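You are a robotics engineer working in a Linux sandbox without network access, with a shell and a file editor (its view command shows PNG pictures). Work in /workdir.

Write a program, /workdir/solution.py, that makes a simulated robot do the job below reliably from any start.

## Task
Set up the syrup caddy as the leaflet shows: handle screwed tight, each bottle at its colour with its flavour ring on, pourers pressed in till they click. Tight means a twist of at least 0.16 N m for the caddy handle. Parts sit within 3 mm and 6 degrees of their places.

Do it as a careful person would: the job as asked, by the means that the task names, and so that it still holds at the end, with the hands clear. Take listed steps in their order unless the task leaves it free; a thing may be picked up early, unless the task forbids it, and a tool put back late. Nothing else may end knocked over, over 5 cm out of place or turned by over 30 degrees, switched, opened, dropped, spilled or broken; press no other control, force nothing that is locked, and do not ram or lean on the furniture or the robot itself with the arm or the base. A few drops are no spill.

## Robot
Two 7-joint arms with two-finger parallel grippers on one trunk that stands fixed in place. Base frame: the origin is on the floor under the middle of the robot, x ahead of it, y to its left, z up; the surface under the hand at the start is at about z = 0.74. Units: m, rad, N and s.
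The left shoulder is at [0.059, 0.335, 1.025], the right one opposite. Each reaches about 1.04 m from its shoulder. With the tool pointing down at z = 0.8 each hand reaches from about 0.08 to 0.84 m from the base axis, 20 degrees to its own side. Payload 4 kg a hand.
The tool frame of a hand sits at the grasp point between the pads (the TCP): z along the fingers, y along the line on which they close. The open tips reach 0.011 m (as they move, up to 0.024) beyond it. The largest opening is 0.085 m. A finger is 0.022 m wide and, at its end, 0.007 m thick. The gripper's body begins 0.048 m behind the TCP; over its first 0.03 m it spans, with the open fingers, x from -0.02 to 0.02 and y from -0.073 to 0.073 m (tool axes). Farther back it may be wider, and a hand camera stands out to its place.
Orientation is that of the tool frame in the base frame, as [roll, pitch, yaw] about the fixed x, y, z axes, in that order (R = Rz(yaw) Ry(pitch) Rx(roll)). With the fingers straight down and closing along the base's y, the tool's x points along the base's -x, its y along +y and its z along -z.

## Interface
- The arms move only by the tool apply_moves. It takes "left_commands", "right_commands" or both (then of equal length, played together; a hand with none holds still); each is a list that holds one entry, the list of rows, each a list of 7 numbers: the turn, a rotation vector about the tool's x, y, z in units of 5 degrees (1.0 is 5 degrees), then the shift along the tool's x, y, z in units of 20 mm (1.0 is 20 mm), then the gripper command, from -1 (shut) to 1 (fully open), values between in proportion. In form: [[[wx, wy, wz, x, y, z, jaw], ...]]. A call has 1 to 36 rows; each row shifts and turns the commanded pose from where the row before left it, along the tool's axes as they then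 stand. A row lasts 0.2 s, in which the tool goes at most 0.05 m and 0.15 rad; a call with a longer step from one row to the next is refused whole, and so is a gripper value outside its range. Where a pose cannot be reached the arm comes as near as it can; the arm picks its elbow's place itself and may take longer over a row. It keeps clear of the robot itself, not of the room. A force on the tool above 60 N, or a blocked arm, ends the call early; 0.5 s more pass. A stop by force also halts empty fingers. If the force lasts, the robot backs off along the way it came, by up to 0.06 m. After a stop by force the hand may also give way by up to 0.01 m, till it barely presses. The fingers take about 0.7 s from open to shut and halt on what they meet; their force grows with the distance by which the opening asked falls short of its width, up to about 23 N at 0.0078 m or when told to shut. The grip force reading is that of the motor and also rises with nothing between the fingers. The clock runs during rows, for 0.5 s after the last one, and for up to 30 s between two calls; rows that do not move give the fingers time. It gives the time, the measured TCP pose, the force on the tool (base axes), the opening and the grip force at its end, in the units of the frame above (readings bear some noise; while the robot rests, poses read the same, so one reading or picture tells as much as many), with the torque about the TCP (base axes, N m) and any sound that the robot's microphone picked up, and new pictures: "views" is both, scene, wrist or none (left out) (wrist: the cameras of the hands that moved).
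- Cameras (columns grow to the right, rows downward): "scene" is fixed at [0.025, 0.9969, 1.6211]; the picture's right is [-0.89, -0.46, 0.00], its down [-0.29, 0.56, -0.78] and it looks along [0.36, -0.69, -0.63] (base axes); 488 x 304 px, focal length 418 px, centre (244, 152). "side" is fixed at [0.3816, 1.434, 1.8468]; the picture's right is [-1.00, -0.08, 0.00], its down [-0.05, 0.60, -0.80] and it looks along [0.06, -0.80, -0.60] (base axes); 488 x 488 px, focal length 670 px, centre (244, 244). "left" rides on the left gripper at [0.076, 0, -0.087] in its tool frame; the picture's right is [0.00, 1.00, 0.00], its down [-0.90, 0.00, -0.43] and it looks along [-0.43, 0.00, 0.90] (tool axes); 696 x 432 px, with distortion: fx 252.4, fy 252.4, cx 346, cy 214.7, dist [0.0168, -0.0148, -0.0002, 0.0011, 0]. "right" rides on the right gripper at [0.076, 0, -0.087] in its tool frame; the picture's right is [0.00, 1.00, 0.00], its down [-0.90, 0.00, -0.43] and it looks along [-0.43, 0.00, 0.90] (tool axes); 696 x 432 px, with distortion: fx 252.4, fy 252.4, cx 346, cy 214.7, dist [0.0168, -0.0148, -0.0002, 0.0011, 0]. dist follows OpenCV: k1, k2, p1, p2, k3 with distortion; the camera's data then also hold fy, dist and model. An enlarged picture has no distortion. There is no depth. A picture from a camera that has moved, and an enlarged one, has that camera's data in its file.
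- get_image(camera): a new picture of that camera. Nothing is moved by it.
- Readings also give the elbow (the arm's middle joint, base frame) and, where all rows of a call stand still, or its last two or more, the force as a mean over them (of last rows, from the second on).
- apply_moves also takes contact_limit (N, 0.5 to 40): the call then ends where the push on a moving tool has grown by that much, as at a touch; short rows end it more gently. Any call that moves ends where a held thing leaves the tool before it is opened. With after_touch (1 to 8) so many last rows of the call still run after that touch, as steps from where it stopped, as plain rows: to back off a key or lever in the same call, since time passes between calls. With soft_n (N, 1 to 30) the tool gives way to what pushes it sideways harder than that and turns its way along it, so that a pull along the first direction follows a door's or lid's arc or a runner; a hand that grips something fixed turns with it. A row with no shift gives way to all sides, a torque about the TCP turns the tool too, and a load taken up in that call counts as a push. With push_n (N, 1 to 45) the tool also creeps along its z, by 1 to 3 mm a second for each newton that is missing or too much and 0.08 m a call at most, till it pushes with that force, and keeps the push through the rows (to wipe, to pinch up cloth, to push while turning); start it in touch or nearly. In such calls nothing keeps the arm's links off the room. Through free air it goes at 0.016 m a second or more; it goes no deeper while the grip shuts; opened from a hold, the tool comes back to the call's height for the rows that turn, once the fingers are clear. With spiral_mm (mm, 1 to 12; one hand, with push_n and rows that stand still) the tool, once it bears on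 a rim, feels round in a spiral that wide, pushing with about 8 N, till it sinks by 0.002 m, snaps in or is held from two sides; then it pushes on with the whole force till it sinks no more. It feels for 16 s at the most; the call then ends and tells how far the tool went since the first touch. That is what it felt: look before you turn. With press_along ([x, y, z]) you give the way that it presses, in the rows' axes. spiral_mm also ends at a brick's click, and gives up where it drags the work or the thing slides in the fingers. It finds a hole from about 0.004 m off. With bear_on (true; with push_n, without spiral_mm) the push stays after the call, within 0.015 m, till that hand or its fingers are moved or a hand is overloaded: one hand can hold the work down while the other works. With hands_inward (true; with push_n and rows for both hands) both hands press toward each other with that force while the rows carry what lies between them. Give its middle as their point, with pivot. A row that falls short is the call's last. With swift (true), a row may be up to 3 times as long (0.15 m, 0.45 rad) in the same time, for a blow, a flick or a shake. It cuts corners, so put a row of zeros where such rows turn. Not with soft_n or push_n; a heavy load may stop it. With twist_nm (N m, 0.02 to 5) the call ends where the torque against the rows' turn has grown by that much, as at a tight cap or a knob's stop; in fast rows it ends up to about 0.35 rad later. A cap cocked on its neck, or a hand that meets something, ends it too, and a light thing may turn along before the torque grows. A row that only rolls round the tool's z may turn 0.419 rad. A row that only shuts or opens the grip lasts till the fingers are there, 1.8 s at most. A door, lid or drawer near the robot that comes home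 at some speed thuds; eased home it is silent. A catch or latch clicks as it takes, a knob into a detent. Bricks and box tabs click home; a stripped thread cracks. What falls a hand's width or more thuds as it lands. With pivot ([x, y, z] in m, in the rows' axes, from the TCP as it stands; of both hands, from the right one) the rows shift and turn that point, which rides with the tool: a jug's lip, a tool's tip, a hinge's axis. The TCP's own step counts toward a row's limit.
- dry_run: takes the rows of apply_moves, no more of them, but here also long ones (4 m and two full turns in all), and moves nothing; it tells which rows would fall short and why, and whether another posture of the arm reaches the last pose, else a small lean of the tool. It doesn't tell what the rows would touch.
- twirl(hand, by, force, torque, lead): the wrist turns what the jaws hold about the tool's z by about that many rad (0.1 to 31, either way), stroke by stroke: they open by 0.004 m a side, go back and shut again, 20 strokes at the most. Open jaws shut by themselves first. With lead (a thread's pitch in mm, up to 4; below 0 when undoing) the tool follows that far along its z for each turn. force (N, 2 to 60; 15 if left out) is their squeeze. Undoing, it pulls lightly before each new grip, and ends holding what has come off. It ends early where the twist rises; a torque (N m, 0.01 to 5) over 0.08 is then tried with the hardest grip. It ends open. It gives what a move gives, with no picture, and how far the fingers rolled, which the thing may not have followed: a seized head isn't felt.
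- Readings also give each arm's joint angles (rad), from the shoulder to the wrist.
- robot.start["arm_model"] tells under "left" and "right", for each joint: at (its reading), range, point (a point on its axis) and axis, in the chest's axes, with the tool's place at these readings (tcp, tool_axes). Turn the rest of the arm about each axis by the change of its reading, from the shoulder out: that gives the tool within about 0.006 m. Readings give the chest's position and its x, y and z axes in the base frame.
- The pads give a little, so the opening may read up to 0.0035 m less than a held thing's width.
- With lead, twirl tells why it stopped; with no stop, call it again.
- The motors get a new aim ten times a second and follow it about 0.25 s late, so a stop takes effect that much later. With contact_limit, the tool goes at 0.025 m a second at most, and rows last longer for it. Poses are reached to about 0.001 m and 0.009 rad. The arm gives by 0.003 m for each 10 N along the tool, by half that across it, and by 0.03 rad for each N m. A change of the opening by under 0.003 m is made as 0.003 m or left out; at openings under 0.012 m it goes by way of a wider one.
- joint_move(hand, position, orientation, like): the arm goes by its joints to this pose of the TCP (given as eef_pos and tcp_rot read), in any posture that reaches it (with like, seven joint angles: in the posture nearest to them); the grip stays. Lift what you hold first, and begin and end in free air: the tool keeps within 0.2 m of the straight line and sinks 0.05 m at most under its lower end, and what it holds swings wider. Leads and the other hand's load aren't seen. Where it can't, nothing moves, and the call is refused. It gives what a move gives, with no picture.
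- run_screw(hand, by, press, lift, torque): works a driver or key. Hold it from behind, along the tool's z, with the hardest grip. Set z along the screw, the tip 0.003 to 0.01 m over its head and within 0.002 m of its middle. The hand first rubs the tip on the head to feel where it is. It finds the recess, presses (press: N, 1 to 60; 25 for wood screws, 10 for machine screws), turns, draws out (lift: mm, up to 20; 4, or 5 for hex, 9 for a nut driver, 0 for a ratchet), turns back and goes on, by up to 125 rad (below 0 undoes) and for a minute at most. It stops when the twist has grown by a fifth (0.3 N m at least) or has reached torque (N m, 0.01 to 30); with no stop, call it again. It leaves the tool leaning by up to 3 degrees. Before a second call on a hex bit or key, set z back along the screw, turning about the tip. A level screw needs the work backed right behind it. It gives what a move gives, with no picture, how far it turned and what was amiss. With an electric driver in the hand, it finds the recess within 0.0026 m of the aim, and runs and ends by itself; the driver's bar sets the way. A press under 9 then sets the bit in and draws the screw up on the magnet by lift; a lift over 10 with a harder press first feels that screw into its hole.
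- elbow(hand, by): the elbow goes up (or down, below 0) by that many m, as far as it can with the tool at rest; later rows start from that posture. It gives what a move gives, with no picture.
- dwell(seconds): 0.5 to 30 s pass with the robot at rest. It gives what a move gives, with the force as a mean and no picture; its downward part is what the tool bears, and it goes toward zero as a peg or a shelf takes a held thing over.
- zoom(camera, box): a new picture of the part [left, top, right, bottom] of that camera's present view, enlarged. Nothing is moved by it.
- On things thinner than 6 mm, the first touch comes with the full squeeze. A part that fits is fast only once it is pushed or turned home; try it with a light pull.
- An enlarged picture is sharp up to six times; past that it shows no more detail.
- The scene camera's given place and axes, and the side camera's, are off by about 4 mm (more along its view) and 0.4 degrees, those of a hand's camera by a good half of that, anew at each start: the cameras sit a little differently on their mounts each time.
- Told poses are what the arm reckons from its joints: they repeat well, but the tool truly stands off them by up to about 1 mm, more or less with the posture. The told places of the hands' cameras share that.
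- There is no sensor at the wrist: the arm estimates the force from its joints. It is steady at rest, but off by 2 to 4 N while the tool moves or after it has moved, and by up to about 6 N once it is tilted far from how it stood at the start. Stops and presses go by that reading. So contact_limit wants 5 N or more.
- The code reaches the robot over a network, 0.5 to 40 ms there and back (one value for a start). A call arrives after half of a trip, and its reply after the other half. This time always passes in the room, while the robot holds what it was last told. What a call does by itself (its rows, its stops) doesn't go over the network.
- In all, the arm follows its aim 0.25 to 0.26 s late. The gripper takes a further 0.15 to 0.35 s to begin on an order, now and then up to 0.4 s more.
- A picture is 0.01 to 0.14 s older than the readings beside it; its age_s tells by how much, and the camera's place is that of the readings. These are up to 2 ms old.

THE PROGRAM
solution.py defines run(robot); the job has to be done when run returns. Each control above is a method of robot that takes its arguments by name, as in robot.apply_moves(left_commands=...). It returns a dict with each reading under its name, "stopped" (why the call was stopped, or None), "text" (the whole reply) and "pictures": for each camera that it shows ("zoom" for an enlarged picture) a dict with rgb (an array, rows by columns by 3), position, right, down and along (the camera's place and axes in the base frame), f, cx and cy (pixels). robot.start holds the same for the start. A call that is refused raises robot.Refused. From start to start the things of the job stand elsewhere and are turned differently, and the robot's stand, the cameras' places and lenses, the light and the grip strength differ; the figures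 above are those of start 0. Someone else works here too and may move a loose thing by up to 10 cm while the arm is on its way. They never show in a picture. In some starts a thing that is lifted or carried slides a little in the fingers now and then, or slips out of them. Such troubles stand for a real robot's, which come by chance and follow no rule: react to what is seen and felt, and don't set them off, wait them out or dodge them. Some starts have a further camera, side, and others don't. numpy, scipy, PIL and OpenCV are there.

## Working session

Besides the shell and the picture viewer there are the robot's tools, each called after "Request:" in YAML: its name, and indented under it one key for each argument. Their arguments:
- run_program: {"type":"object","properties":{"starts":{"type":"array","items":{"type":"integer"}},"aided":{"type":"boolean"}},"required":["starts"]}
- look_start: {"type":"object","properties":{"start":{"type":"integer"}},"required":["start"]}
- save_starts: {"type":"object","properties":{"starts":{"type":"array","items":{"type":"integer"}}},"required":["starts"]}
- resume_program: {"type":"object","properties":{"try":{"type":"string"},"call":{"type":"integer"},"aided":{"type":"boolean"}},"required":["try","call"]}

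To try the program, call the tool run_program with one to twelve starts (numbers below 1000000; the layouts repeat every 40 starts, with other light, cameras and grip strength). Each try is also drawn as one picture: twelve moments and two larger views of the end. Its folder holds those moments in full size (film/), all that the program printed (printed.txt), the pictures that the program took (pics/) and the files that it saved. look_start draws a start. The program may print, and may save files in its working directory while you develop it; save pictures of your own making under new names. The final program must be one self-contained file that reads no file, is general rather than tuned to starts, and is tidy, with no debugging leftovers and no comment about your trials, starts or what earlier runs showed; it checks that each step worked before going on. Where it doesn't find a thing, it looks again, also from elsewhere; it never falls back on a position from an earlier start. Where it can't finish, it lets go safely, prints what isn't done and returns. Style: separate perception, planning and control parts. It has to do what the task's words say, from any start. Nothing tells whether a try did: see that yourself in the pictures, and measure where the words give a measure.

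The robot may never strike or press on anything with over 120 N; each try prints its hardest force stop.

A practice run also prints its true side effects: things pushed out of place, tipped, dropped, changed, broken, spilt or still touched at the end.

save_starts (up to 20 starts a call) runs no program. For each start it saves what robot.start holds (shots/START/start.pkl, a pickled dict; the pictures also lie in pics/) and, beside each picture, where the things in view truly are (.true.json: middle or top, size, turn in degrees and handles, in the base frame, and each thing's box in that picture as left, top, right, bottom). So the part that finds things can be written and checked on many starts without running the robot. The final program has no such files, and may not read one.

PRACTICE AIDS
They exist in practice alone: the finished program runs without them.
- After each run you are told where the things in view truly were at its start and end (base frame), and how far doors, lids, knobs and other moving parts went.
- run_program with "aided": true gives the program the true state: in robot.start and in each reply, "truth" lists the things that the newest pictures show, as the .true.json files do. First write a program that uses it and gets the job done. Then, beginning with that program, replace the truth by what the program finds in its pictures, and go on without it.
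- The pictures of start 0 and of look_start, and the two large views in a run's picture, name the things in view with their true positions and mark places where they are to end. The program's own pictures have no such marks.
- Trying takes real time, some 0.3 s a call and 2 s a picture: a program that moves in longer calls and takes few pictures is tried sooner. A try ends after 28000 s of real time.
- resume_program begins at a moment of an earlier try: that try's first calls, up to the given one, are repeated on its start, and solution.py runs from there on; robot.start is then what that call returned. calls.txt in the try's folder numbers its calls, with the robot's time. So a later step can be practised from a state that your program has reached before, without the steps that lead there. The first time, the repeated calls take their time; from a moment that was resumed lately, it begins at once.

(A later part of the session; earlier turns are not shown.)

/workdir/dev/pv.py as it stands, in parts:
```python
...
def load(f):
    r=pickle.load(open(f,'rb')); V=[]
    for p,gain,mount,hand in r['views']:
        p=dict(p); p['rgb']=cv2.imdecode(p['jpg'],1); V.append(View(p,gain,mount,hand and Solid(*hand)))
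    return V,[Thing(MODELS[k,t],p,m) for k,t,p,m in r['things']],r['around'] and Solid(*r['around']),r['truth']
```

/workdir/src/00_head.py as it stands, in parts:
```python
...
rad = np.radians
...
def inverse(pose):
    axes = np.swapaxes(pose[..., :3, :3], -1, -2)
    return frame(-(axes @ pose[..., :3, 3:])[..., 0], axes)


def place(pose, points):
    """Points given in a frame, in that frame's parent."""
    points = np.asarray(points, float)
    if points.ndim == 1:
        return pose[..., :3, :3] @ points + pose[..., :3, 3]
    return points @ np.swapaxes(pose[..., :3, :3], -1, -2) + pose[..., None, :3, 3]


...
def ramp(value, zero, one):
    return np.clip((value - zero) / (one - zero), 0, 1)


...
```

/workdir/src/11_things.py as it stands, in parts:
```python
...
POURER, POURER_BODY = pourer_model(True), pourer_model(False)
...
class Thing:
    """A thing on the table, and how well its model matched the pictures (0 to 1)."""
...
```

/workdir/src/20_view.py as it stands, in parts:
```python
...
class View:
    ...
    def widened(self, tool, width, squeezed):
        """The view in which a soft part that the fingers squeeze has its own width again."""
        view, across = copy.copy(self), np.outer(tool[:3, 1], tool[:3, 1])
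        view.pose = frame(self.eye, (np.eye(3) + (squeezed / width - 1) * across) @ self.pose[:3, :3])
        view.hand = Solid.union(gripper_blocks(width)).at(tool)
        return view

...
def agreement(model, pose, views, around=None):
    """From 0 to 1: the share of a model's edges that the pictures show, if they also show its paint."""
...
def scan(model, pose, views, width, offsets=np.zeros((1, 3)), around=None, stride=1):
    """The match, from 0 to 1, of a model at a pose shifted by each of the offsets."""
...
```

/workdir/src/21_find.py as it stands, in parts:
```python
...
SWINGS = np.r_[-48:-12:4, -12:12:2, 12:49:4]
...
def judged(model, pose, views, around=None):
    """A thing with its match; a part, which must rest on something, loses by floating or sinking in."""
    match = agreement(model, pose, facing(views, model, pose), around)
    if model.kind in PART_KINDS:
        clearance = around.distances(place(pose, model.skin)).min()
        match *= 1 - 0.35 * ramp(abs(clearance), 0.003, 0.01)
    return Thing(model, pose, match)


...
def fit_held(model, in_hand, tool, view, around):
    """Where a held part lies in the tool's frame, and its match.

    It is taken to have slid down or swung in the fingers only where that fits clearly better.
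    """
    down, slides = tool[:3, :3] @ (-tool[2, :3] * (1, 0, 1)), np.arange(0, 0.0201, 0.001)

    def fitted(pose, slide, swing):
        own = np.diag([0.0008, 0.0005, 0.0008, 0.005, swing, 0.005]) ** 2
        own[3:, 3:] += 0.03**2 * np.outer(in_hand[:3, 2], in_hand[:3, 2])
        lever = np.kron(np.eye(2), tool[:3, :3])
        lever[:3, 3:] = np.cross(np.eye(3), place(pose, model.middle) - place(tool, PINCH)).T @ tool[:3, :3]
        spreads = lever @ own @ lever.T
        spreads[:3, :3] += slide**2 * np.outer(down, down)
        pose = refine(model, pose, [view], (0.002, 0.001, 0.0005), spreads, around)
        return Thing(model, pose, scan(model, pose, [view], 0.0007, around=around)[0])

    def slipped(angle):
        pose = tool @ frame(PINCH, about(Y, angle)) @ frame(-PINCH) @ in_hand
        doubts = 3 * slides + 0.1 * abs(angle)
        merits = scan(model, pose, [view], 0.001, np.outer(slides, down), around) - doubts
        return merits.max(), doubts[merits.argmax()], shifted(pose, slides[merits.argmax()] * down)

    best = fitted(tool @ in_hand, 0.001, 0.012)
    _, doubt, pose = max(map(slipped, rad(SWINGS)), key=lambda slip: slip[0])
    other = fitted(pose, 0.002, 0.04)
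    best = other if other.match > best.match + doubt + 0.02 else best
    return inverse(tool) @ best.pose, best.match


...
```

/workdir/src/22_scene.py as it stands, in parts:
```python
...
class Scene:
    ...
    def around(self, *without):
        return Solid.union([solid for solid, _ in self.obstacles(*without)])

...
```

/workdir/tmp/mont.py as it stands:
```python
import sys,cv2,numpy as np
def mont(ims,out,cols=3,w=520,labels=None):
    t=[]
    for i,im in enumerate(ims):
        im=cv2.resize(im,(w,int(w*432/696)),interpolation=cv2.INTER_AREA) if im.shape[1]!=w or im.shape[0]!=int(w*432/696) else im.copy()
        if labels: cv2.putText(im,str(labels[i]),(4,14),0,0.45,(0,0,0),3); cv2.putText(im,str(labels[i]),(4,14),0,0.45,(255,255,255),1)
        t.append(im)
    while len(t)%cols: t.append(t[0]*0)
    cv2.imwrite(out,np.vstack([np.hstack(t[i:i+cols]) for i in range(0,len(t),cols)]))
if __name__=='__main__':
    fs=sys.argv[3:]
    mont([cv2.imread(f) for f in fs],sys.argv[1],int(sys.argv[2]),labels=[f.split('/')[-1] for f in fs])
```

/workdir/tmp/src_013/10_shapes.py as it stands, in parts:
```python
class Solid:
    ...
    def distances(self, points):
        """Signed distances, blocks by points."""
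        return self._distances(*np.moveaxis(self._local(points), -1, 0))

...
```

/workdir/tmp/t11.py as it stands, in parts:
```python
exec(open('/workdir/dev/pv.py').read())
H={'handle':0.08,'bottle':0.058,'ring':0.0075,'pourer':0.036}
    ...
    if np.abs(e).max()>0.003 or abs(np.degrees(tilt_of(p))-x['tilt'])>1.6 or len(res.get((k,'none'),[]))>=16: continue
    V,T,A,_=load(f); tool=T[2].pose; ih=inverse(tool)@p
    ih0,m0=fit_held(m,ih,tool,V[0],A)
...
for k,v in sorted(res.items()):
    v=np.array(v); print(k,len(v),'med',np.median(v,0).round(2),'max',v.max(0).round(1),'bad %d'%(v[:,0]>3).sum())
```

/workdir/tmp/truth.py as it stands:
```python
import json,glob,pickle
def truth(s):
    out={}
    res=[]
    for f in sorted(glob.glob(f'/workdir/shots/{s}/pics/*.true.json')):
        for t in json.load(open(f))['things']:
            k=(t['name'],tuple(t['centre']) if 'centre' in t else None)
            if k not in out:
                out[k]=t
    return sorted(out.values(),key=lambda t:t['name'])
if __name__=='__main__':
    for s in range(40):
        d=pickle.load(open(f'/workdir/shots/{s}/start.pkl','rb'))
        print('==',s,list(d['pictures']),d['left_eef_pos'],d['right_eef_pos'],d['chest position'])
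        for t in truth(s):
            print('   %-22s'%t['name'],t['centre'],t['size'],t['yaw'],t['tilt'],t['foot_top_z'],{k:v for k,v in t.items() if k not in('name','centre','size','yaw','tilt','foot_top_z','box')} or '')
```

```bash
cd /workdir; export OMP_NUM_THREADS=1 OPENBLAS_NUM_THREADS=1
python3 - <<'EOF'
def sub(path, old, new, count=1):
    s = open(path).read()
    assert old in s, (path, old)
    open(path, 'w').write(s.replace(old, new, count))
p='/workdir/src/21_find.py'
sub(p,'''        clearance = around.distances(place(pose, model.skin)).min()
        match *= 1 - 0.35 * ramp(abs(clearance), 0.003, 0.01)
''','''        clearance = around.distances(place(pose, np.r_[model.skin, [model.middle]])).min()
        match *= 1 - 0.3 * ramp(clearance, 0.003, 0.01) - 0.5 * ramp(-clearance, 0.004, 0.012)
''')
sub(p,'''        return Thing(model, pose, scan(model, pose, [view], 0.0007, around=around)[0])
''','''        return Thing(model, pose, agreement(model, pose, [view], around))
''')
sub(p,'''    best = fitted(tool @ in_hand, 0.001, 0.012)
    _, doubt, pose = max(map(slipped, rad(SWINGS)), key=lambda slip: slip[0])
    other = fitted(pose, 0.002, 0.04)
    best = other if other.match > best.match + doubt + 0.02 else best
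    return''','''    best, margin = fitted(tool @ in_hand, 0.001, 0.012), 0.03
    for _, doubt, pose in sorted(map(slipped, rad(SWINGS)), key=lambda slip: -slip[0])[:3]:
        other = fitted(pose, 0.002, 0.04)
        if other.match - doubt > best.match + margin:
            best, margin = other, -doubt
    return''')
p='/workdir/dev/pv.py'
open(p,'a').write('''
def held(f):
    V,T,A,tr=load(f); v=V[0]; tool=T[2].pose
    w=2*abs(place(inverse(tool),v.hand.centres[1])[1])-0.007
    if T[0].model is POURER and 0.002<0.0296-w<0.008: v=v.widened(tool,0.0296,w)
    return v,T,A,tr,w
''')
p='/workdir/tmp/t11.py'
sub(p,"V,T,A,_=load(f); tool=T[2].pose;","v,T,A,_,w=held(f); V=[v]; tool=T[2].pose;")
sub(p,">=16",">=12")
sub(p,"print(k,len(v),'med',np.median(v,0).round(2),'max',v.max(0).round(1),","print(k,len(v),'med',np.median(v,0).round(2),'max',v.max(0).round(1),v.min(0)[2].round(2),")
EOF
(python3 tmp/t11.py 018_start1 > tmp/o1.txt &  python3 tmp/t11.py 018_start25 018_start26 > tmp/o2.txt; wait); cat tmp/o1.txt tmp/o2.txt
```

```text
FALSE 018_start1/fits/820_held.pkl (np.float64(0.0063926833237628634), np.float64(0.008065770929522608))
('bottle', 'a15') 12 med [0.26 0.74 0.32] max [11.   6.   1.2] 0.01 bad 2
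('bottle', 'a5') 12 med [0.23 0.35 0.63] max [9.3 5.1 1.2] 0.07 bad 1
('bottle', 'none') 12 med [0.59 0.18 0.79] max [2.9 1.6 0.8] 0.53 bad 0
('bottle', 's4') 12 med [0.72 0.13 1.49] max [11.7  6.6  3.1] 0.1 bad 1
('bottle', 's5a5') 12 med [0.32 0.34 0.79] max [3.  1.6 5.4] 0.17 bad 0
('bottle', 's9') 12 med [0.14 0.14 0.23] max [51.8 32.3 23.1] 0.03 bad 1
('handle', 'a15') 3 med [2.9  1.31 0.5 ] max [89.8 38.9 28.3] 0.19 bad 1
('handle', 'a5') 3 med [2.56 1.02 0.16] max [2.8 1.1 0.4] 0.07 bad 0
('handle', 'none') 3 med [0.47 0.2  0.56] max [0.8 0.2 0.6] 0.56 bad 0
('handle', 's4') 3 med [0.96 0.26 3.22] max [1.5 0.5 4.1] 0.81 bad 0
('handle', 's5a5') 3 med [0.9  0.37 2.93] max [1.  0.5 3.3] 0.28 bad 0
('handle', 's9') 3 med [0.38 0.14 3.85] max [1.7 0.7 9. ] 0.81 bad 0
('pourer', 'a15') 6 med [0.88 1.42 0.48] max [3.3 6.8 6.3] 0.18 bad 1
('pourer', 'a5') 6 med [0.49 0.47 0.64] max [2.3 5.1 6.5] 0.14 bad 0
('pourer', 'none') 6 med [1.98 0.42 0.63] max [6.4 6.9 0.9] 0.45 bad 2
('pourer', 's4') 6 med [0.68 0.35 1.28] max [2.9 5.3 6.4] 0.63 bad 0
('pourer', 's5a5') 6 med [1.22 2.82 0.63] max [3.1 5.6 4.7] 0.2 bad 1
('pourer', 's9') 6 med [0.25 0.43 0.57] max [2.4 7.3 6.4] 0.19 bad 0
('ring', 'a15') 12 med [0.13 0.43 0.15] max [ 3.  15.1  0.9] 0.01 bad 1
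('ring', 'a5') 12 med [0.08 0.16 0.09] max [1.1 5.2 0.5] 0.01 bad 0
('ring', 'none') 12 med [0.52 0.12 0.77] max [1.4 1.2 0.8] 0.74 bad 0
('ring', 's4') 12 med [0.09 0.1  0.07] max [0.2 1.3 0.5] 0.0 bad 0
('ring', 's5a5') 12 med [0.09 0.2  0.06] max [0.2 1.7 0.6] 0.0 bad 0
('ring', 's9') 12 med [0.09 0.1  0.05] max [0.2 1.3 0.5] 0.0 bad 0
FALSE 018_start25/fits/179_held.pkl (np.float64(0.005385505511560236), np.float64(0.05259361081934747))
FALSE 018_start25/fits/354_held.pkl (np.float64(0.0043382250458145295), np.float64(0.036126719178328194))
FALSE 018_start25/fits/357_held.pkl (np.float64(0.0042613098144746835), np.float64(0.030491422981198002))
('bottle', 'a15') 12 med [0.32 0.54 0.78] max [26.8 14.9 20. ] 0.02 bad 2
('bottle', 'a5') 12 med [0.35 0.29 1.23] max [79.2 48.9 35.8] 0.3 bad 1
('bottle', 'none') 12 med [1.08 0.19 0.8 ] max [5.4 3.  0.8] 0.47 bad 3
('bottle', 's4') 12 med [0.84 0.18 2.68] max [3.2 1.9 3.6] 0.86 bad 1
('bottle', 's5a5') 12 med [0.28 0.28 1.06] max [4.3 2.5 5.1] 0.21 bad 1
('bottle', 's9') 12 med [0.42 0.18 1.01] max [4.6 2.8 4. ] 0.1 bad 1
('handle', 'a15') 6 med [37.13 14.98  4.28] max [89.9 39.1 30.8] 0.06 bad 4
('handle', 'a5') 6 med [0.11 0.21 0.1 ] max [2.9 1.1 0.6] 0.01 bad 0
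('handle', 'none') 6 med [0.5  0.19 0.73] max [1.6 0.5 0.8] 0.66 bad 0
('handle', 's4') 6 med [0.06 0.11 0.19] max [2.8 1.2 0.3] 0.01 bad 0
('handle', 's5a5') 6 med [2.78 1.13 0.11] max [3.2 1.3 0.2] 0.02 bad 1
('handle', 's9') 6 med [0.05 0.09 0.06] max [2.8 1.2 0.4] 0.01 bad 0
('pourer', 'a15') 12 med [0.16 0.7  0.18] max [ 8.4 15.2  1.3] 0.05 bad 2
('pourer', 'a5') 12 med [0.1  0.26 0.19] max [2.3 4.8 0.5] 0.01 bad 0
('pourer', 'none') 12 med [0.79 0.29 0.83] max [1.5 0.5 0.9] 0.77 bad 0
('pourer', 's4') 12 med [0.45 0.24 0.7 ] max [0.9 0.4 1.9] 0.09 bad 0
('pourer', 's5a5') 12 med [0.09 0.28 0.19] max [ 8.1 18.4  4.8] 0.03 bad 1
('pourer', 's9') 12 med [0.09 0.21 0.13] max [ 6.2 16.4  8. ] 0.0 bad 1
('ring', 'a15') 12 med [0.18 0.35 0.19] max [ 2.5 12.3  1.6] 0.01 bad 0
('ring', 'a5') 12 med [0.19 0.21 0.2 ] max [1.4 0.8 1.6] 0.01 bad 0
('ring', 'none') 12 med [1.11 0.24 0.77] max [2.  0.5 0.8] 0.73 bad 0
('ring', 's4') 12 med [0.14 0.15 0.16] max [1.4 1.  1.7] 0.01 bad 0
('ring', 's5a5') 12 med [0.13 0.21 0.15] max [1.5 0.9 1.7] 0.0 bad 0
('ring', 's9') 12 med [0.12 0.12 0.14] max [1.4 6.7 2.8] 0.0 bad 0
```

```bash
cd /workdir; grep -h "MOVED" runs/018_start2[56]/log.txt | grep -v thumb | cut -c1-140; sed -n '336,346p' runs/018_start25/log.txt | cut -c1-150;  sed -n '302,309p' runs/018_start26/log.txt | cut -c1-150; grep -h "spiral" runs/018*/log.txt | cut -c1-20,60-330 | head; grep -h "twist_nm" runs/018*/log.txt | cut -c1-200; grep -h "_lower" runs/018*/log.txt | awk '{printf "%s ", $5}'
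```

```text
1304.6 #473   MOVED cherry flavour ring [ 0.534 -0.212  0.758] -> [ 0.581 -0.238  0.758] tilt 0
1071.7 #390   MOVED grape flavour ring [ 0.446 -0.182  0.747] -> [ 0.422 -0.2    0.747] tilt 0
1508.7 #593     MOVED syrup caddy [0.58  0.05  0.762] -> [0.567 0.051 0.778] tilt 24
1511.2 #595     MOVED grape syrup bottle [0.55  0.147 0.831] -> [0.536 0.148 0.832] tilt 35
1511.2 #595     MOVED grape flavour ring [0.536 0.147 0.86 ] -> [0.517 0.148 0.858] tilt 37
1511.2 #595     MOVED mint syrup bottle [0.55  0.091 0.831] -> [0.535 0.091 0.832] tilt 36
1511.2 #595     MOVED mint flavour ring [0.535 0.09  0.86 ] -> [0.516 0.091 0.858] tilt 37
1511.2 #595     MOVED lemon syrup bottle [0.549 0.014 0.832] -> [0.534 0.016 0.833] tilt 36
1511.2 #595     MOVED cherry syrup bottle [ 0.549 -0.045  0.831] -> [ 0.533 -0.044  0.832] tilt 36
1514.4 #597    MOVED grape flavour ring [0.518 0.148 0.858] -> [0.526 0.148 0.859] tilt 32
1516.1 #598    MOVED syrup caddy [0.565 0.051 0.779] -> [0.58  0.051 0.762] tilt 0
1766.5 #721     MOVED syrup caddy [0.58  0.051 0.762] -> [0.566 0.051 0.779] tilt 26
1768.5 #722     MOVED syrup caddy [0.566 0.051 0.779] -> [0.583 0.052 0.762] tilt 0
1276.4 #462  > _advance =================== ring cherry
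1276.4 #462   = route 2 legs 
1294.2 #467   = refound ring/che m0.70 [ 0.5025 -0.1947  0.7614] t5 h-5 ERR[-0.5  0.3  3.4] t0 y0 
1294.2 #467   = inspect cherry ring ring/che m0.70 [ 0.5025 -0.1964  0.7584] t0 h-5 ERR[-0.5 -1.4  0.4] t0 y0 
1294.2 #467   = transfer right h0.009 at [ 0.503 -0.196  0.777] lean 0 cam+0.0 out [0.    0.    0.035] -> caddy [0.536 0.007 0.842] 
1294.2 #467   > pick cherry ring
1295.2 #468    = route 2 legs 
1302.2 #472    = followed ring/che m0.11 [ 0.5018 -0.1957  0.7584] t0 h-5 ERR[-32.2  16.3   0.4] t0 y-1 d[-0.7  0.8 -0. ] 
1302.2 #472    !! TROUBLE in pick the cherry ring is no longer where it was
1302.2 #472  > make_safe 
1302.2 #472  > _advance =================== ring cherry
1036.4 #380  > _advance =================== ring grape
1057.5 #384   = refound ring/gra m0.62 [ 0.4795 -0.1551  0.7472] t0 h-6 ERR[-0.5  0.9  0.2] t0 y-51 
1057.5 #384   = inspect grape ring ring/gra m0.62 [ 0.4796 -0.1551  0.7472] t0 h-6 ERR[-0.4  0.9  0.2] t0 y-51 
1057.5 #384   = transfer left h0.009 at [ 0.48  -0.155  0.765] lean 0 cam+0.0 out [0.    0.    0.035] -> caddy [0.585 0.147 0.843] 
1057.5 #384   > pick grape ring
1061.6 #386    = route 2 legs 
1066.1 #389    = followed ring/gra m0.11 [ 0.4791 -0.1539  0.7472] t0 h-6 ERR[33.1 28.1  0.2] t0 y-52 d[-0.5  1.2 -0. ] 
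1066.1 #389    !! TROUBLE in pick the grape ring is no longer where it was
1574.8 #612    . app347 0.2542 0.9073] F [-6.6, 0.0, 9.3] Tz 0.09 w 0.0405 29.1 the left tool went since the first touch: [-0.0028, 0.005, -0.0036]
1591.1 #619    . app429 0.2502 0.9011] F [-0.9, 2.2, 1.8] Tz 0.2 w 0.0405 28.2 the left tool went since the first touch: [0.0047, 0.0039, -0.0081] | stopped in row 5 (left hand): it sank and bears again, or is held from two sides
1602.0 #627    . app369 0.2468 0.9023] F [0.1, 0.8, 1.7] Tz 0.22 w 0.0405 28.3 the left tool went since the first touch: [-0.0018, 0.0012, -0.0063] | stopped in row 5 (left hand): it sank and bears again, or is held from two sides
1666.2 #664    . app375 0.2464 0.8685] F [-0.8, 0.6, 2.1] Tz 0.26 w 0.0405 28.3 the left tool went since the first touch: [-0.001, 0.0002, -0.0291] | stopped in row 5 (left hand): it sank and bears again, or is held from two sides
 412.1 #92     . apply l {'push_n': 15, 'twist_nm': 0.32} [0.6374 0.149  0.9117] F [-2.0, 1.1, 14.1] Tz 0.37 w 0.0315 28.6 
 414.7 #93     . apply l {'push_n': 15, 'twist_nm': 0.26} [0.6369 0.149  0.909 ] F [0.7, 1.0, 2.1] Tz 0.1 w 0.0313 29.0 stopped in row 10 (left hand): the torque grew by the amount asked
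 566.5 #135    . apply l {'push_n': 15, 'twist_nm': 0.32} [0.537  0.1002 0.9164] F [0.1, 0.5, -2.0] Tz 0.06 w 0.0311 27.2 stopped in row 8 (left hand): the torque grew by the amount asked
 617.9 #154    . apply l {'push_n': 15, 'twist_nm': 0.32} [0.5371 0.1002 0.9178] F [-1.8, 0.1, -1.3] Tz -0.31 w 0.0319 27.1 stopped in row 2 (left hand): the torque grew by the amount asked
 464.6 #112    . apply l {'push_n': 15, 'twist_nm': 0.32} [0.5869 0.0503 0.9174] F [-1.0, -1.6, 1.1] Tz -0.17 w 0.0307 32.7 stopped in row 4 (left hand): the torque grew by the amount asked
 525.0 #129    . apply l {'push_n': 15, 'twist_nm': 0.32} [0.5883 0.0501 0.9141] F [-1.0, -0.6, 0.6] Tz -0.23 w 0.0307 32.8 stopped in row 22 (left hand): the torque grew by the amount asked
4.3 -0.7 -0.8 -0.9 -1.2 0.1 15.3 5.9 -0.6 40.6 36.5 39.2 31.0 39.0 32.6 0.7 28.3 -0.9 -1.0 0.9 -9.2 -15.6 3.0 -1.1 -0.7 0.5 0.1 -1.1 -1.6 -1.3 -0.9 -0.4 1.4 0.0 -0.6 4.4 -0.6 -0.4 -2.0 -0.0 -1.5 19.2 -1.8 -1.0 -1.2 -1.4 -0.7 -0.9 -2.0 
```

```bash
cd /workdir; wc -l src/*.py dev/*; cat src/00_head.py src/10_shapes.py src/11_things.py
```

```text
    99 src/00_head.py
   173 src/10_shapes.py
   120 src/11_things.py
   259 src/20_view.py
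   189 src/21_find.py
    77 src/22_scene.py
    81 src/30_arm.py
   169 src/31_space.py
   223 src/32_plan.py
   210 src/40_hand.py
   140 src/41_scout.py
   167 src/42_handler.py
   192 src/50_job.py
    17 dev/aid.py
     4 dev/build.sh
    37 dev/exp1.py
    30 dev/exp2.py
    27 dev/exp3.py
    69 dev/lib0.py
    63 dev/lib1.py
    44 dev/pv.py
    95 dev/trace.py
  2485 total
"""Set up the syrup caddy: handle, bottles, flavour rings, pourers."""
import contextlib
import copy
import functools
import itertools
import re
from dataclasses import dataclass

import cv2
import numpy as np
from scipy.sparse.csgraph import dijkstra
from scipy.spatial.transform import Rotation


# ======================================================================================
# Geometry
# ======================================================================================

X, Y, Z = np.eye(3)
DOWN = np.diag([-1.0, 1.0, -1.0])
TABLE_Z = 0.74
rad = np.radians


def unit(v):
    v = np.asarray(v, float)
    return v / np.maximum(np.linalg.norm(v, axis=-1, keepdims=True), 1e-12)


def turn(vector):
    """Rotation matrices for rotation vectors of any leading shape."""
    vector = np.asarray(vector, float)
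    return Rotation.from_rotvec(vector.reshape(-1, 3)).as_matrix().reshape(vector.shape + (3,))


def turn_vector(matrix):
    return Rotation.from_matrix(matrix.reshape(-1, 3, 3)).as_rotvec().reshape(matrix.shape[:-1])


def about(axis, angle):
    return turn(np.asarray(angle, float)[..., None] * axis)


def frame(position=(0.0, 0.0, 0.0), axes=np.eye(3)):
    """Homogeneous transforms from positions and rotation matrices."""
    position = np.asarray(position, float)
    out = np.zeros(np.broadcast_shapes(position.shape[:-1], axes.shape[:-2]) + (4, 4))
    out[..., :3, :3], out[..., :3, 3], out[..., 3, 3] = axes, position, 1.0
    return out


def inverse(pose):
    axes = np.swapaxes(pose[..., :3, :3], -1, -2)
    return frame(-(axes @ pose[..., :3, 3:])[..., 0], axes)


def place(pose, points):
    """Points given in a frame, in that frame's parent."""
    points = np.asarray(points, float)
    if points.ndim == 1:
        return pose[..., :3, :3] @ points + pose[..., :3, 3]
    return points @ np.swapaxes(pose[..., :3, :3], -1, -2) + pose[..., None, :3, 3]


def shifted(pose, offset):
    return frame(pose[..., :3, 3] + offset, pose[..., :3, :3])


def swing_to(start, end):
    """The shortest rotation that takes one direction to another."""
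    axis = np.cross(start, end)
    return turn(unit(axis) * np.arctan2(np.linalg.norm(axis), np.dot(start, end)))


def wrapped(angle):
    return (angle + np.pi) % (2 * np.pi) - np.pi


def tilt_of(pose):
    return np.arccos(np.clip(pose[..., 2, 2], -1.0, 1.0))


def ramp(value, zero, one):
    return np.clip((value - zero) / (one - zero), 0, 1)


def heading_of(vector):
    return np.arctan2(vector[..., 1], vector[..., 0])


def lattice(reach, step, heights=(0.0,)):
    xs, ys = (np.arange(-int(r / step + 0.5), int(r / step + 0.5) + 1) * step for r in np.broadcast_to(reach, 2))
    return np.array(list(itertools.product(xs, ys, heights)))


def gap(a, b):
    """Distance and angle between two poses."""
    angle = np.linalg.norm(turn_vector(a[:3, :3].T @ b[:3, :3]))
    return np.linalg.norm(a[:3, 3] - b[:3, 3]), angle


class Solid:
    """A union of boxes and of (hollow) cones, each with a paint.

    A size is (half x, half y, half z, unused) for a box and (bottom radius, top radius,
    half height, bore radius) for a cone.  A style says which outlines a block shows: "full",
    "sides" (no rims), "top" (sides and upper rim), "line" (one bright thin circle) or "none".
    """

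    def __init__(self, frames, sizes, cones, paints, styles):
        self.frames, self.sizes = np.asarray(frames, float), np.asarray(sizes, float)
        self.cones, self.paints, self.styles = np.asarray(cones), np.asarray(paints), np.asarray(styles)
        self.fields = self.frames, self.sizes, self.cones, self.paints, self.styles
        self.centres = self.frames[:, :3, 3]
        self.bounds = np.linalg.norm(self.sizes[:, :3], axis=1)

    @staticmethod
    def union(solids):
        return Solid(*(np.concatenate(column) for column in zip(*(s.fields for s in solids))))

    def at(self, pose):
        return Solid(pose @ self.frames, *self.fields[1:])

    def only(self, chosen):
        return Solid(*(column[chosen] for column in self.fields))

    def _local(self, points):
        return (points - self.centres[:, None]) @ self.frames[:, :3, :3]

    def _distances(self, x, y, z):
        a, b, half, bore = self.sizes.T[:, :, None]
        cones, radius = self.cones[:, None], np.sqrt(x * x + y * y)
        wall = (a + b) / 2 + (b - a) / 2 * np.clip(z / half, -1, 1)
        u = np.where(cones, radius - wall, np.abs(x) - a)
        v = np.where(cones, bore - radius, np.abs(y) - b)
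        w = np.abs(z) - half
        outside = np.sqrt(np.maximum(u, 0) ** 2 + np.maximum(v, 0) ** 2 + np.maximum(w, 0) ** 2)
        return outside + np.minimum(np.maximum(np.maximum(u, v), w), 0)

    def distances(self, points):
        """Signed distances, blocks by points."""
        return self._distances(*np.moveaxis(self._local(points), -1, 0))

    def least_gaps(self, balls, cap):
        """For sets of balls (sets, balls, x y z radius): how near each set comes, up to a cap."""
        half = np.where(self.cones[:, None], self.sizes[:, :2].max(1, keepdims=True), self.sizes[:, :2])
        extents = (np.abs(self.frames[:, :3, :3]) @ np.c_[half, self.sizes[:, 2]][..., None])[..., 0]
        low, high = (self.centres - extents).min(0), (self.centres + extents).max(0)
        near = True
        for axis in range(3):
            near = near & (np.abs(balls[..., axis] - (low + high)[axis] / 2) - balls[..., 3]
                           < (high - low)[axis] / 2 + cap)
        gaps = np.full(balls.shape[:2], cap)
        if near.any():
            gaps[near] = self.distances(balls[near][:, :3]).min(0) - balls[near][:, 3]
        return np.minimum(gaps.min(1), cap)

    def first_hits(self, eye, rays):
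        """For unit rays from an eye: how far they get, and the paint that they meet."""
        if not len(self.sizes):
            return np.full(len(rays), np.inf), np.full(len(rays), "")
        ox, oy, oz = np.moveaxis(self._local(eye[None]), -1, 0)
        dx, dy, dz = np.moveaxis(rays @ self.frames[:, :3, :3] + 1e-12, -1, 0)
        a, b, half, bore = self.sizes.T[:, :, None]
        slope, reach = (b - a) / (2 * half), []
        for radius, growth, origin, step, size in (((a + b) / 2 + slope * oz, slope * dz, ox, dx, a),
                                                   (bore, 0.0, oy, dy, b)):
            p = dx * dx + dy * dy - growth * growth + 1e-15
            q = ox * dx + oy * dy - radius * growth
            root = np.sqrt(np.maximum(q * q - p * (ox * ox + oy * oy - radius * radius), 0))
            reach += [np.where(self.cones[:, None], (s * root - q) / p, (s * size - origin) / step)
                      for s in (-1, 1)]
        reach = np.array(reach + [(s * half - oz) / dz for s in (-1, 1)])
        met = (self._distances(ox + reach * dx, oy + reach * dy, oz + reach * dz) < 1e-6) & (reach > 0)
        reach = np.where(met, reach, np.inf).min(0)
        return reach.min(0), np.where(np.isfinite(reach.min(0)), self.paints[reach.argmin(0)], "")

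    def surface(self, spacing):
        """Points on the outer faces."""
        found = []
        for pose, (a, b, half, _), is_cone in zip(self.frames, self.sizes, self.cones):
            if is_cone:
                angles = np.linspace(0, 2 * np.pi, max(6, int(7 * max(a, b) / spacing)), endpoint=False)
                z, angles = (g.ravel() for g in np.meshgrid(spread(half, spacing), angles))
                radius = (a + b) / 2 + (b - a) / 2 * z / half
                points = np.c_[radius * np.cos(angles), radius * np.sin(angles), z]
            else:
                points = np.array(list(itertools.product(*(spread(s, spacing) for s in (a, b, half)))))
                points = points[np.isclose(np.abs(points), (a, b, half)).any(1)]
            found.append(place(pose, points))
        return np.concatenate(found)


def spread(half, spacing):
    return np.linspace(-half, half, max(2, int(round(2 * half / spacing)) + 1))


def between(half, spacing):
    steps = spread(half, spacing)
    return (steps[1:] + steps[:-1]) / 2


def box(xs, ys, zs, paint, style="full"):
    corners = np.array([xs, ys, zs], float)
    return Solid([frame(corners.mean(1))], [[*np.ptp(corners, axis=1) / 2, 0]], [False], [paint], [style])


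def rod(start, end, radii, paint, style="full", bore=-1.0):
    line = np.subtract(end, start)
    pose = frame(np.add(start, end) / 2, swing_to(Z, unit(line)))
    sizes = [*np.broadcast_to(radii, 2), np.linalg.norm(line) / 2, bore]
    return Solid([pose], [sizes], [True], [paint], [style])


def cone(low, high, radii, paint, style="full", bore=-1.0, at=(0.0, 0.0)):
    return rod((*at, low), (*at, high), radii, paint, style, bore)


EDGE, LINE, FILL = range(3)


class Model:
    """The shape of a thing, the paint by which it is told, and samples of its looks."""

    def __init__(self, kind, blocks, tone, spacing, middle=0.0):
        self.kind, self.tone, self.solid = kind, tone, Solid.union(blocks)
        self.middle, self.skin = middle * Z, self.solid.surface(2 * spacing)
        self.hull = self.solid.only(np.isin(self.solid.paints, ("syrup",), invert=True)).surface(0.008)
        self.radius = np.linalg.norm(self.skin - self.middle, axis=1).max()
        marks, sides = [], []
        for index, (pose, size, is_cone, paint, style) in enumerate(zip(*self.solid.fields)):
            sample = self._cone_marks if is_cone else self._box_marks
            marks += [(*place(pose, point), *pose[:3, :3] @ way, index, role)
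                      for point, way, role in sample(size, style, spacing, paint == tone)]
            if is_cone and style in ("full", "top", "sides"):
                sides += [(index, z, side) for side in (-1, 1) for z in between(size[2], spacing)]
        self.marks, self.sides = np.array(marks), np.array(sides).reshape(-1, 3)

    @staticmethod
    def _cone_marks(size, style, spacing, toned):
        a, b, half, bore = size
        rims = {"top": [(b, half)], "full": [(a, -half), (b, half), (bore, -half), (bore, half)]}
        circles = [(*rim, EDGE) for rim in rims.get(style, [])] + [(a, 0.0, LINE)] * (style == "line")
        if toned and style in ("full", "sides"):
            circles += [((a + b) / 2, z, FILL) for z in between(half, 4 * spacing)]
            circles += [((r + max(bore, 0)) / 2, z, FILL) for r, z in ((a, -half), (b, half))]
        for radius, z, role in circles:
            step = spacing * (2 if role == FILL else 1)
            for angle in np.arange(0.1, 2 * np.pi, step / radius) if radius > 0 else ():
                way = np.array([np.cos(angle), np.sin(angle), 0.0])
                yield radius * way + z * Z, np.cross(Z, way), role

    @staticmethod
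    def _box_marks(size, style, spacing, _):
        for axis, u, v in itertools.product(range(3), (-1, 1), (-1, 1)):
            for along in between(size[axis], spacing) if style == "full" and size[axis] > spacing / 4 else ():
                point = np.roll([along, u * size[(axis + 1) % 3], v * size[(axis + 2) % 3]], axis)
                yield point, np.eye(3)[axis], EDGE

    def outline(self, eye):
        """Points, directions, blocks and roles of the samples for an eye, in the model's frame."""
        index, z, side = self.sides[:, 0].astype(int), self.sides[:, 1], self.sides[:, 2]
        poses, (a, b, half, _) = self.solid.frames[index], self.solid.sizes[index].T
        local, slope = place(inverse(poses), eye), (b - a) / (2 * half)
        cosine = ((a + b) / 2 + slope * local[:, 2]) / (np.hypot(local[:, 0], local[:, 1]) + 1e-9)
        angle = heading_of(local) + side * np.arccos(np.clip(cosine, -1, 1))
        out = np.c_[np.cos(angle), np.sin(angle), 0 * angle]
        points = out * ((a + b) / 2 + slope * z)[:, None] + z[:, None] * Z
        points, ways = ((poses[:, :3, :3] @ v[..., None])[..., 0] for v in (points, out * slope[:, None] + Z))
        silhouettes = np.c_[points + poses[:, :3, 3], ways, index, np.full(len(index), EDGE)]
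        rows = np.r_[self.marks, silhouettes[np.abs(cosine) < 1]]
        return rows[:, :3], rows[:, 3:6], rows[:, 6].astype(int), rows[:, 7].astype(int)


# ======================================================================================
# The things of the job (lengths in m; a part's frame is at its foot, z along its axis)
# ======================================================================================

FLAVOURS = ("grape", "mint", "lemon", "cherry")
CUP_PLACES = (0.096, 0.040, -0.040, -0.096)
CUP_FLOOR, CUP_RIM, STUD_TOP = 0.020, 0.044, 0.032
BOTTLE_TOP, RING_SEAT, STEM = 0.116, 0.0825, 0.017
BOARD_TOP = 0.011
HOLDERS = [(0.055, y) for y in (-0.081, -0.027, 0.027, 0.081)]
SPOUT = [(0.0, 0.0, 0.034), (-0.0004, 0.0, 0.052), (-0.0039, 0.0, 0.0625), (-0.009, 0.0, 0.0712)]


def bottle_model(flavour):
    blocks = [cone(0.0, 0.0785, 0.022, "glass", "sides"),
              cone(0.0785, RING_SEAT, (0.022, 0.0135), "glass", "none"),
              cone(RING_SEAT, BOTTLE_TOP - 0.001, 0.0123, "glass", "sides", bore=0.0085),
              cone(BOTTLE_TOP - 0.001, BOTTLE_TOP, (0.0123, 0.0115), "glass", "top", bore=0.0085),
              cone(0.0028, 0.079, 0.0198, "syrup"),
              cone(0.066, 0.0775, 0.0218, "syrup", "none"),
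              cone(0.0265, 0.0677, 0.0223, flavour, "sides"),
              cone(0.0282, 0.0292, 0.0224, flavour, "line"),
              cone(0.0650, 0.0660, 0.0224, flavour, "line")]
    return Model("bottle", blocks, flavour, 0.003, 0.048)


def ring_model(flavour):
    return Model("ring", [cone(0.0, 0.015, 0.0205, flavour, bore=0.013)], flavour, 0.0025, 0.0075)


def pourer_model(with_tip):
    body = [cone(0.0, 0.0014, (0.0063, 0.0077), "black"),
            cone(0.0014, STEM, 0.0077, "black", "sides"),
            cone(STEM, 0.0272, 0.0148, "black"),
            cone(0.0272, 0.029, (0.0148, 0.0122), "black", "sides"),
            cone(0.029, 0.034, (0.012, 0.0042), "steel"),
            rod(SPOUT[0], SPOUT[1], (0.0042, 0.0036), "steel", "sides")]
    tip = [rod(SPOUT[1], SPOUT[2], (0.0036, 0.003), "steel", "sides"),
           rod(SPOUT[2], SPOUT[3], (0.003, 0.0025), "steel", "top")]
    return Model("pourer", body + tip * with_tip, "black", 0.002, 0.022)


def handle_model():
    """The foot counts threefold in a fit: it is small, and it is what has to meet the stud."""
    foot = cone(0.0, 0.0105, 0.011, "steel")
    blocks = [cone(0.0105, 0.015, (0.011, 0.007), "steel", "sides"),
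              cone(0.015, 0.126, 0.005, "steel", "sides"),
              cone(0.126, 0.132, (0.011, 0.0155), "brown", "sides"),
              cone(0.132, 0.153, 0.0155, "brown", "sides"),
              cone(0.153, 0.160, (0.0155, 0.011), "brown")]
    return Model("handle", [foot] * 3 + blocks, "brown", 0.003, 0.143)


def caddy_model():
    """Its frame is on the table under the stud; the labels lie toward -x."""
    blocks = [box((-0.05, 0.036), (-0.126, 0.126), (0.0, 0.0185), "wood"),
              cone(0.0185, STUD_TOP, 0.003, "steel")]
    for y in CUP_PLACES:
        blocks += [cone(0.0185, CUP_RIM, 0.0256, "steel", "none", 0.0228, (0.0, y)),
                   cone(CUP_RIM, CUP_RIM + 0.0001, 0.0248, "steel", "line", 0.0245, (0.0, y)),
                   box((-0.045, -0.030), (y - 0.0237, y + 0.0237), (0.0185, 0.0187), "label")]
    return Model("caddy", blocks, "label", 0.005, 0.03)


def board_model(with_holders):
    fittings = [cone(BOARD_TOP, 0.029, 0.0125, "tan", bore=0.0085, at=at) for at in HOLDERS]
    fittings = fittings if with_holders else [cone(BOARD_TOP, 0.025, 0.0025, "steel", "none")]
    return Model("board", [box((-0.1, 0.1), (-0.105, 0.105), (0.0, BOARD_TOP), "wood")] + fittings, "wood", 0.008)


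def leaflet_model():
    """Its frame is at the middle of its lower edge; it leans back on a prop."""
    sheet = box((0.0, 0.002), (-0.21, 0.21), (0.0, 0.297), "white").at(frame(axes=about(Y, rad(27))))
    return Model("leaflet", [sheet, box((0.02, 0.19), (-0.21, 0.21), (0.0, 0.03), "white", "none")], "white", 0.012)


BOTTLES = {flavour: bottle_model(flavour) for flavour in FLAVOURS}
RINGS = {flavour: ring_model(flavour) for flavour in FLAVOURS}
POURER, POURER_BODY = pourer_model(True), pourer_model(False)
HANDLE, CADDY, LEAFLET = handle_model(), caddy_model(), leaflet_model()
BOTTLE_BOARD, POURER_BOARD = board_model(False), board_model(True)


@dataclass(eq=False)
class Thing:
    """A thing on the table, and how well its model matched the pictures (0 to 1)."""

    model: Model
    pose: np.ndarray
    match: float = 0.0

    @property
    def solid(self):
        return self.model.solid.at(self.pose)

    @property
    def middle(self):
        return place(self.pose, self.model.middle)


def tip_depth(opening):
    """How far the finger tips reach beyond the TCP."""
    return np.sqrt(0.05715**2 - (opening / 2 - 0.0053) ** 2) - 0.03238


def gripper_blocks(opening):
    """Pads, finger backs, links and palm, in the tool frame."""
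    half, tip = opening / 2, tip_depth(opening)
    blocks = [box((-0.02, 0.02), (-0.04, 0.04), (-0.08, -0.05), "hand", "none")]
    for side in (-1, 1):
        blocks += [box((-0.011, 0.011), side * np.array([half, half + 0.007]), (tip - 0.0375, tip), "black"),
                   box((-0.008, 0.008), side * np.array([half + 0.007, half + 0.0135]),
                       (tip - 0.04, tip - 0.005), "black", "none"),
                   box((-0.0195, 0.0195), side * np.array([half, half + 0.032]),
                       (tip - 0.056, tip - 0.038), "black", "none"),
                   box((-0.0195, 0.0195), side * np.array([half, 0.06 + 0.3 * half]),
                       (-0.11, tip - 0.056), "hand", "none")]
    return blocks
```

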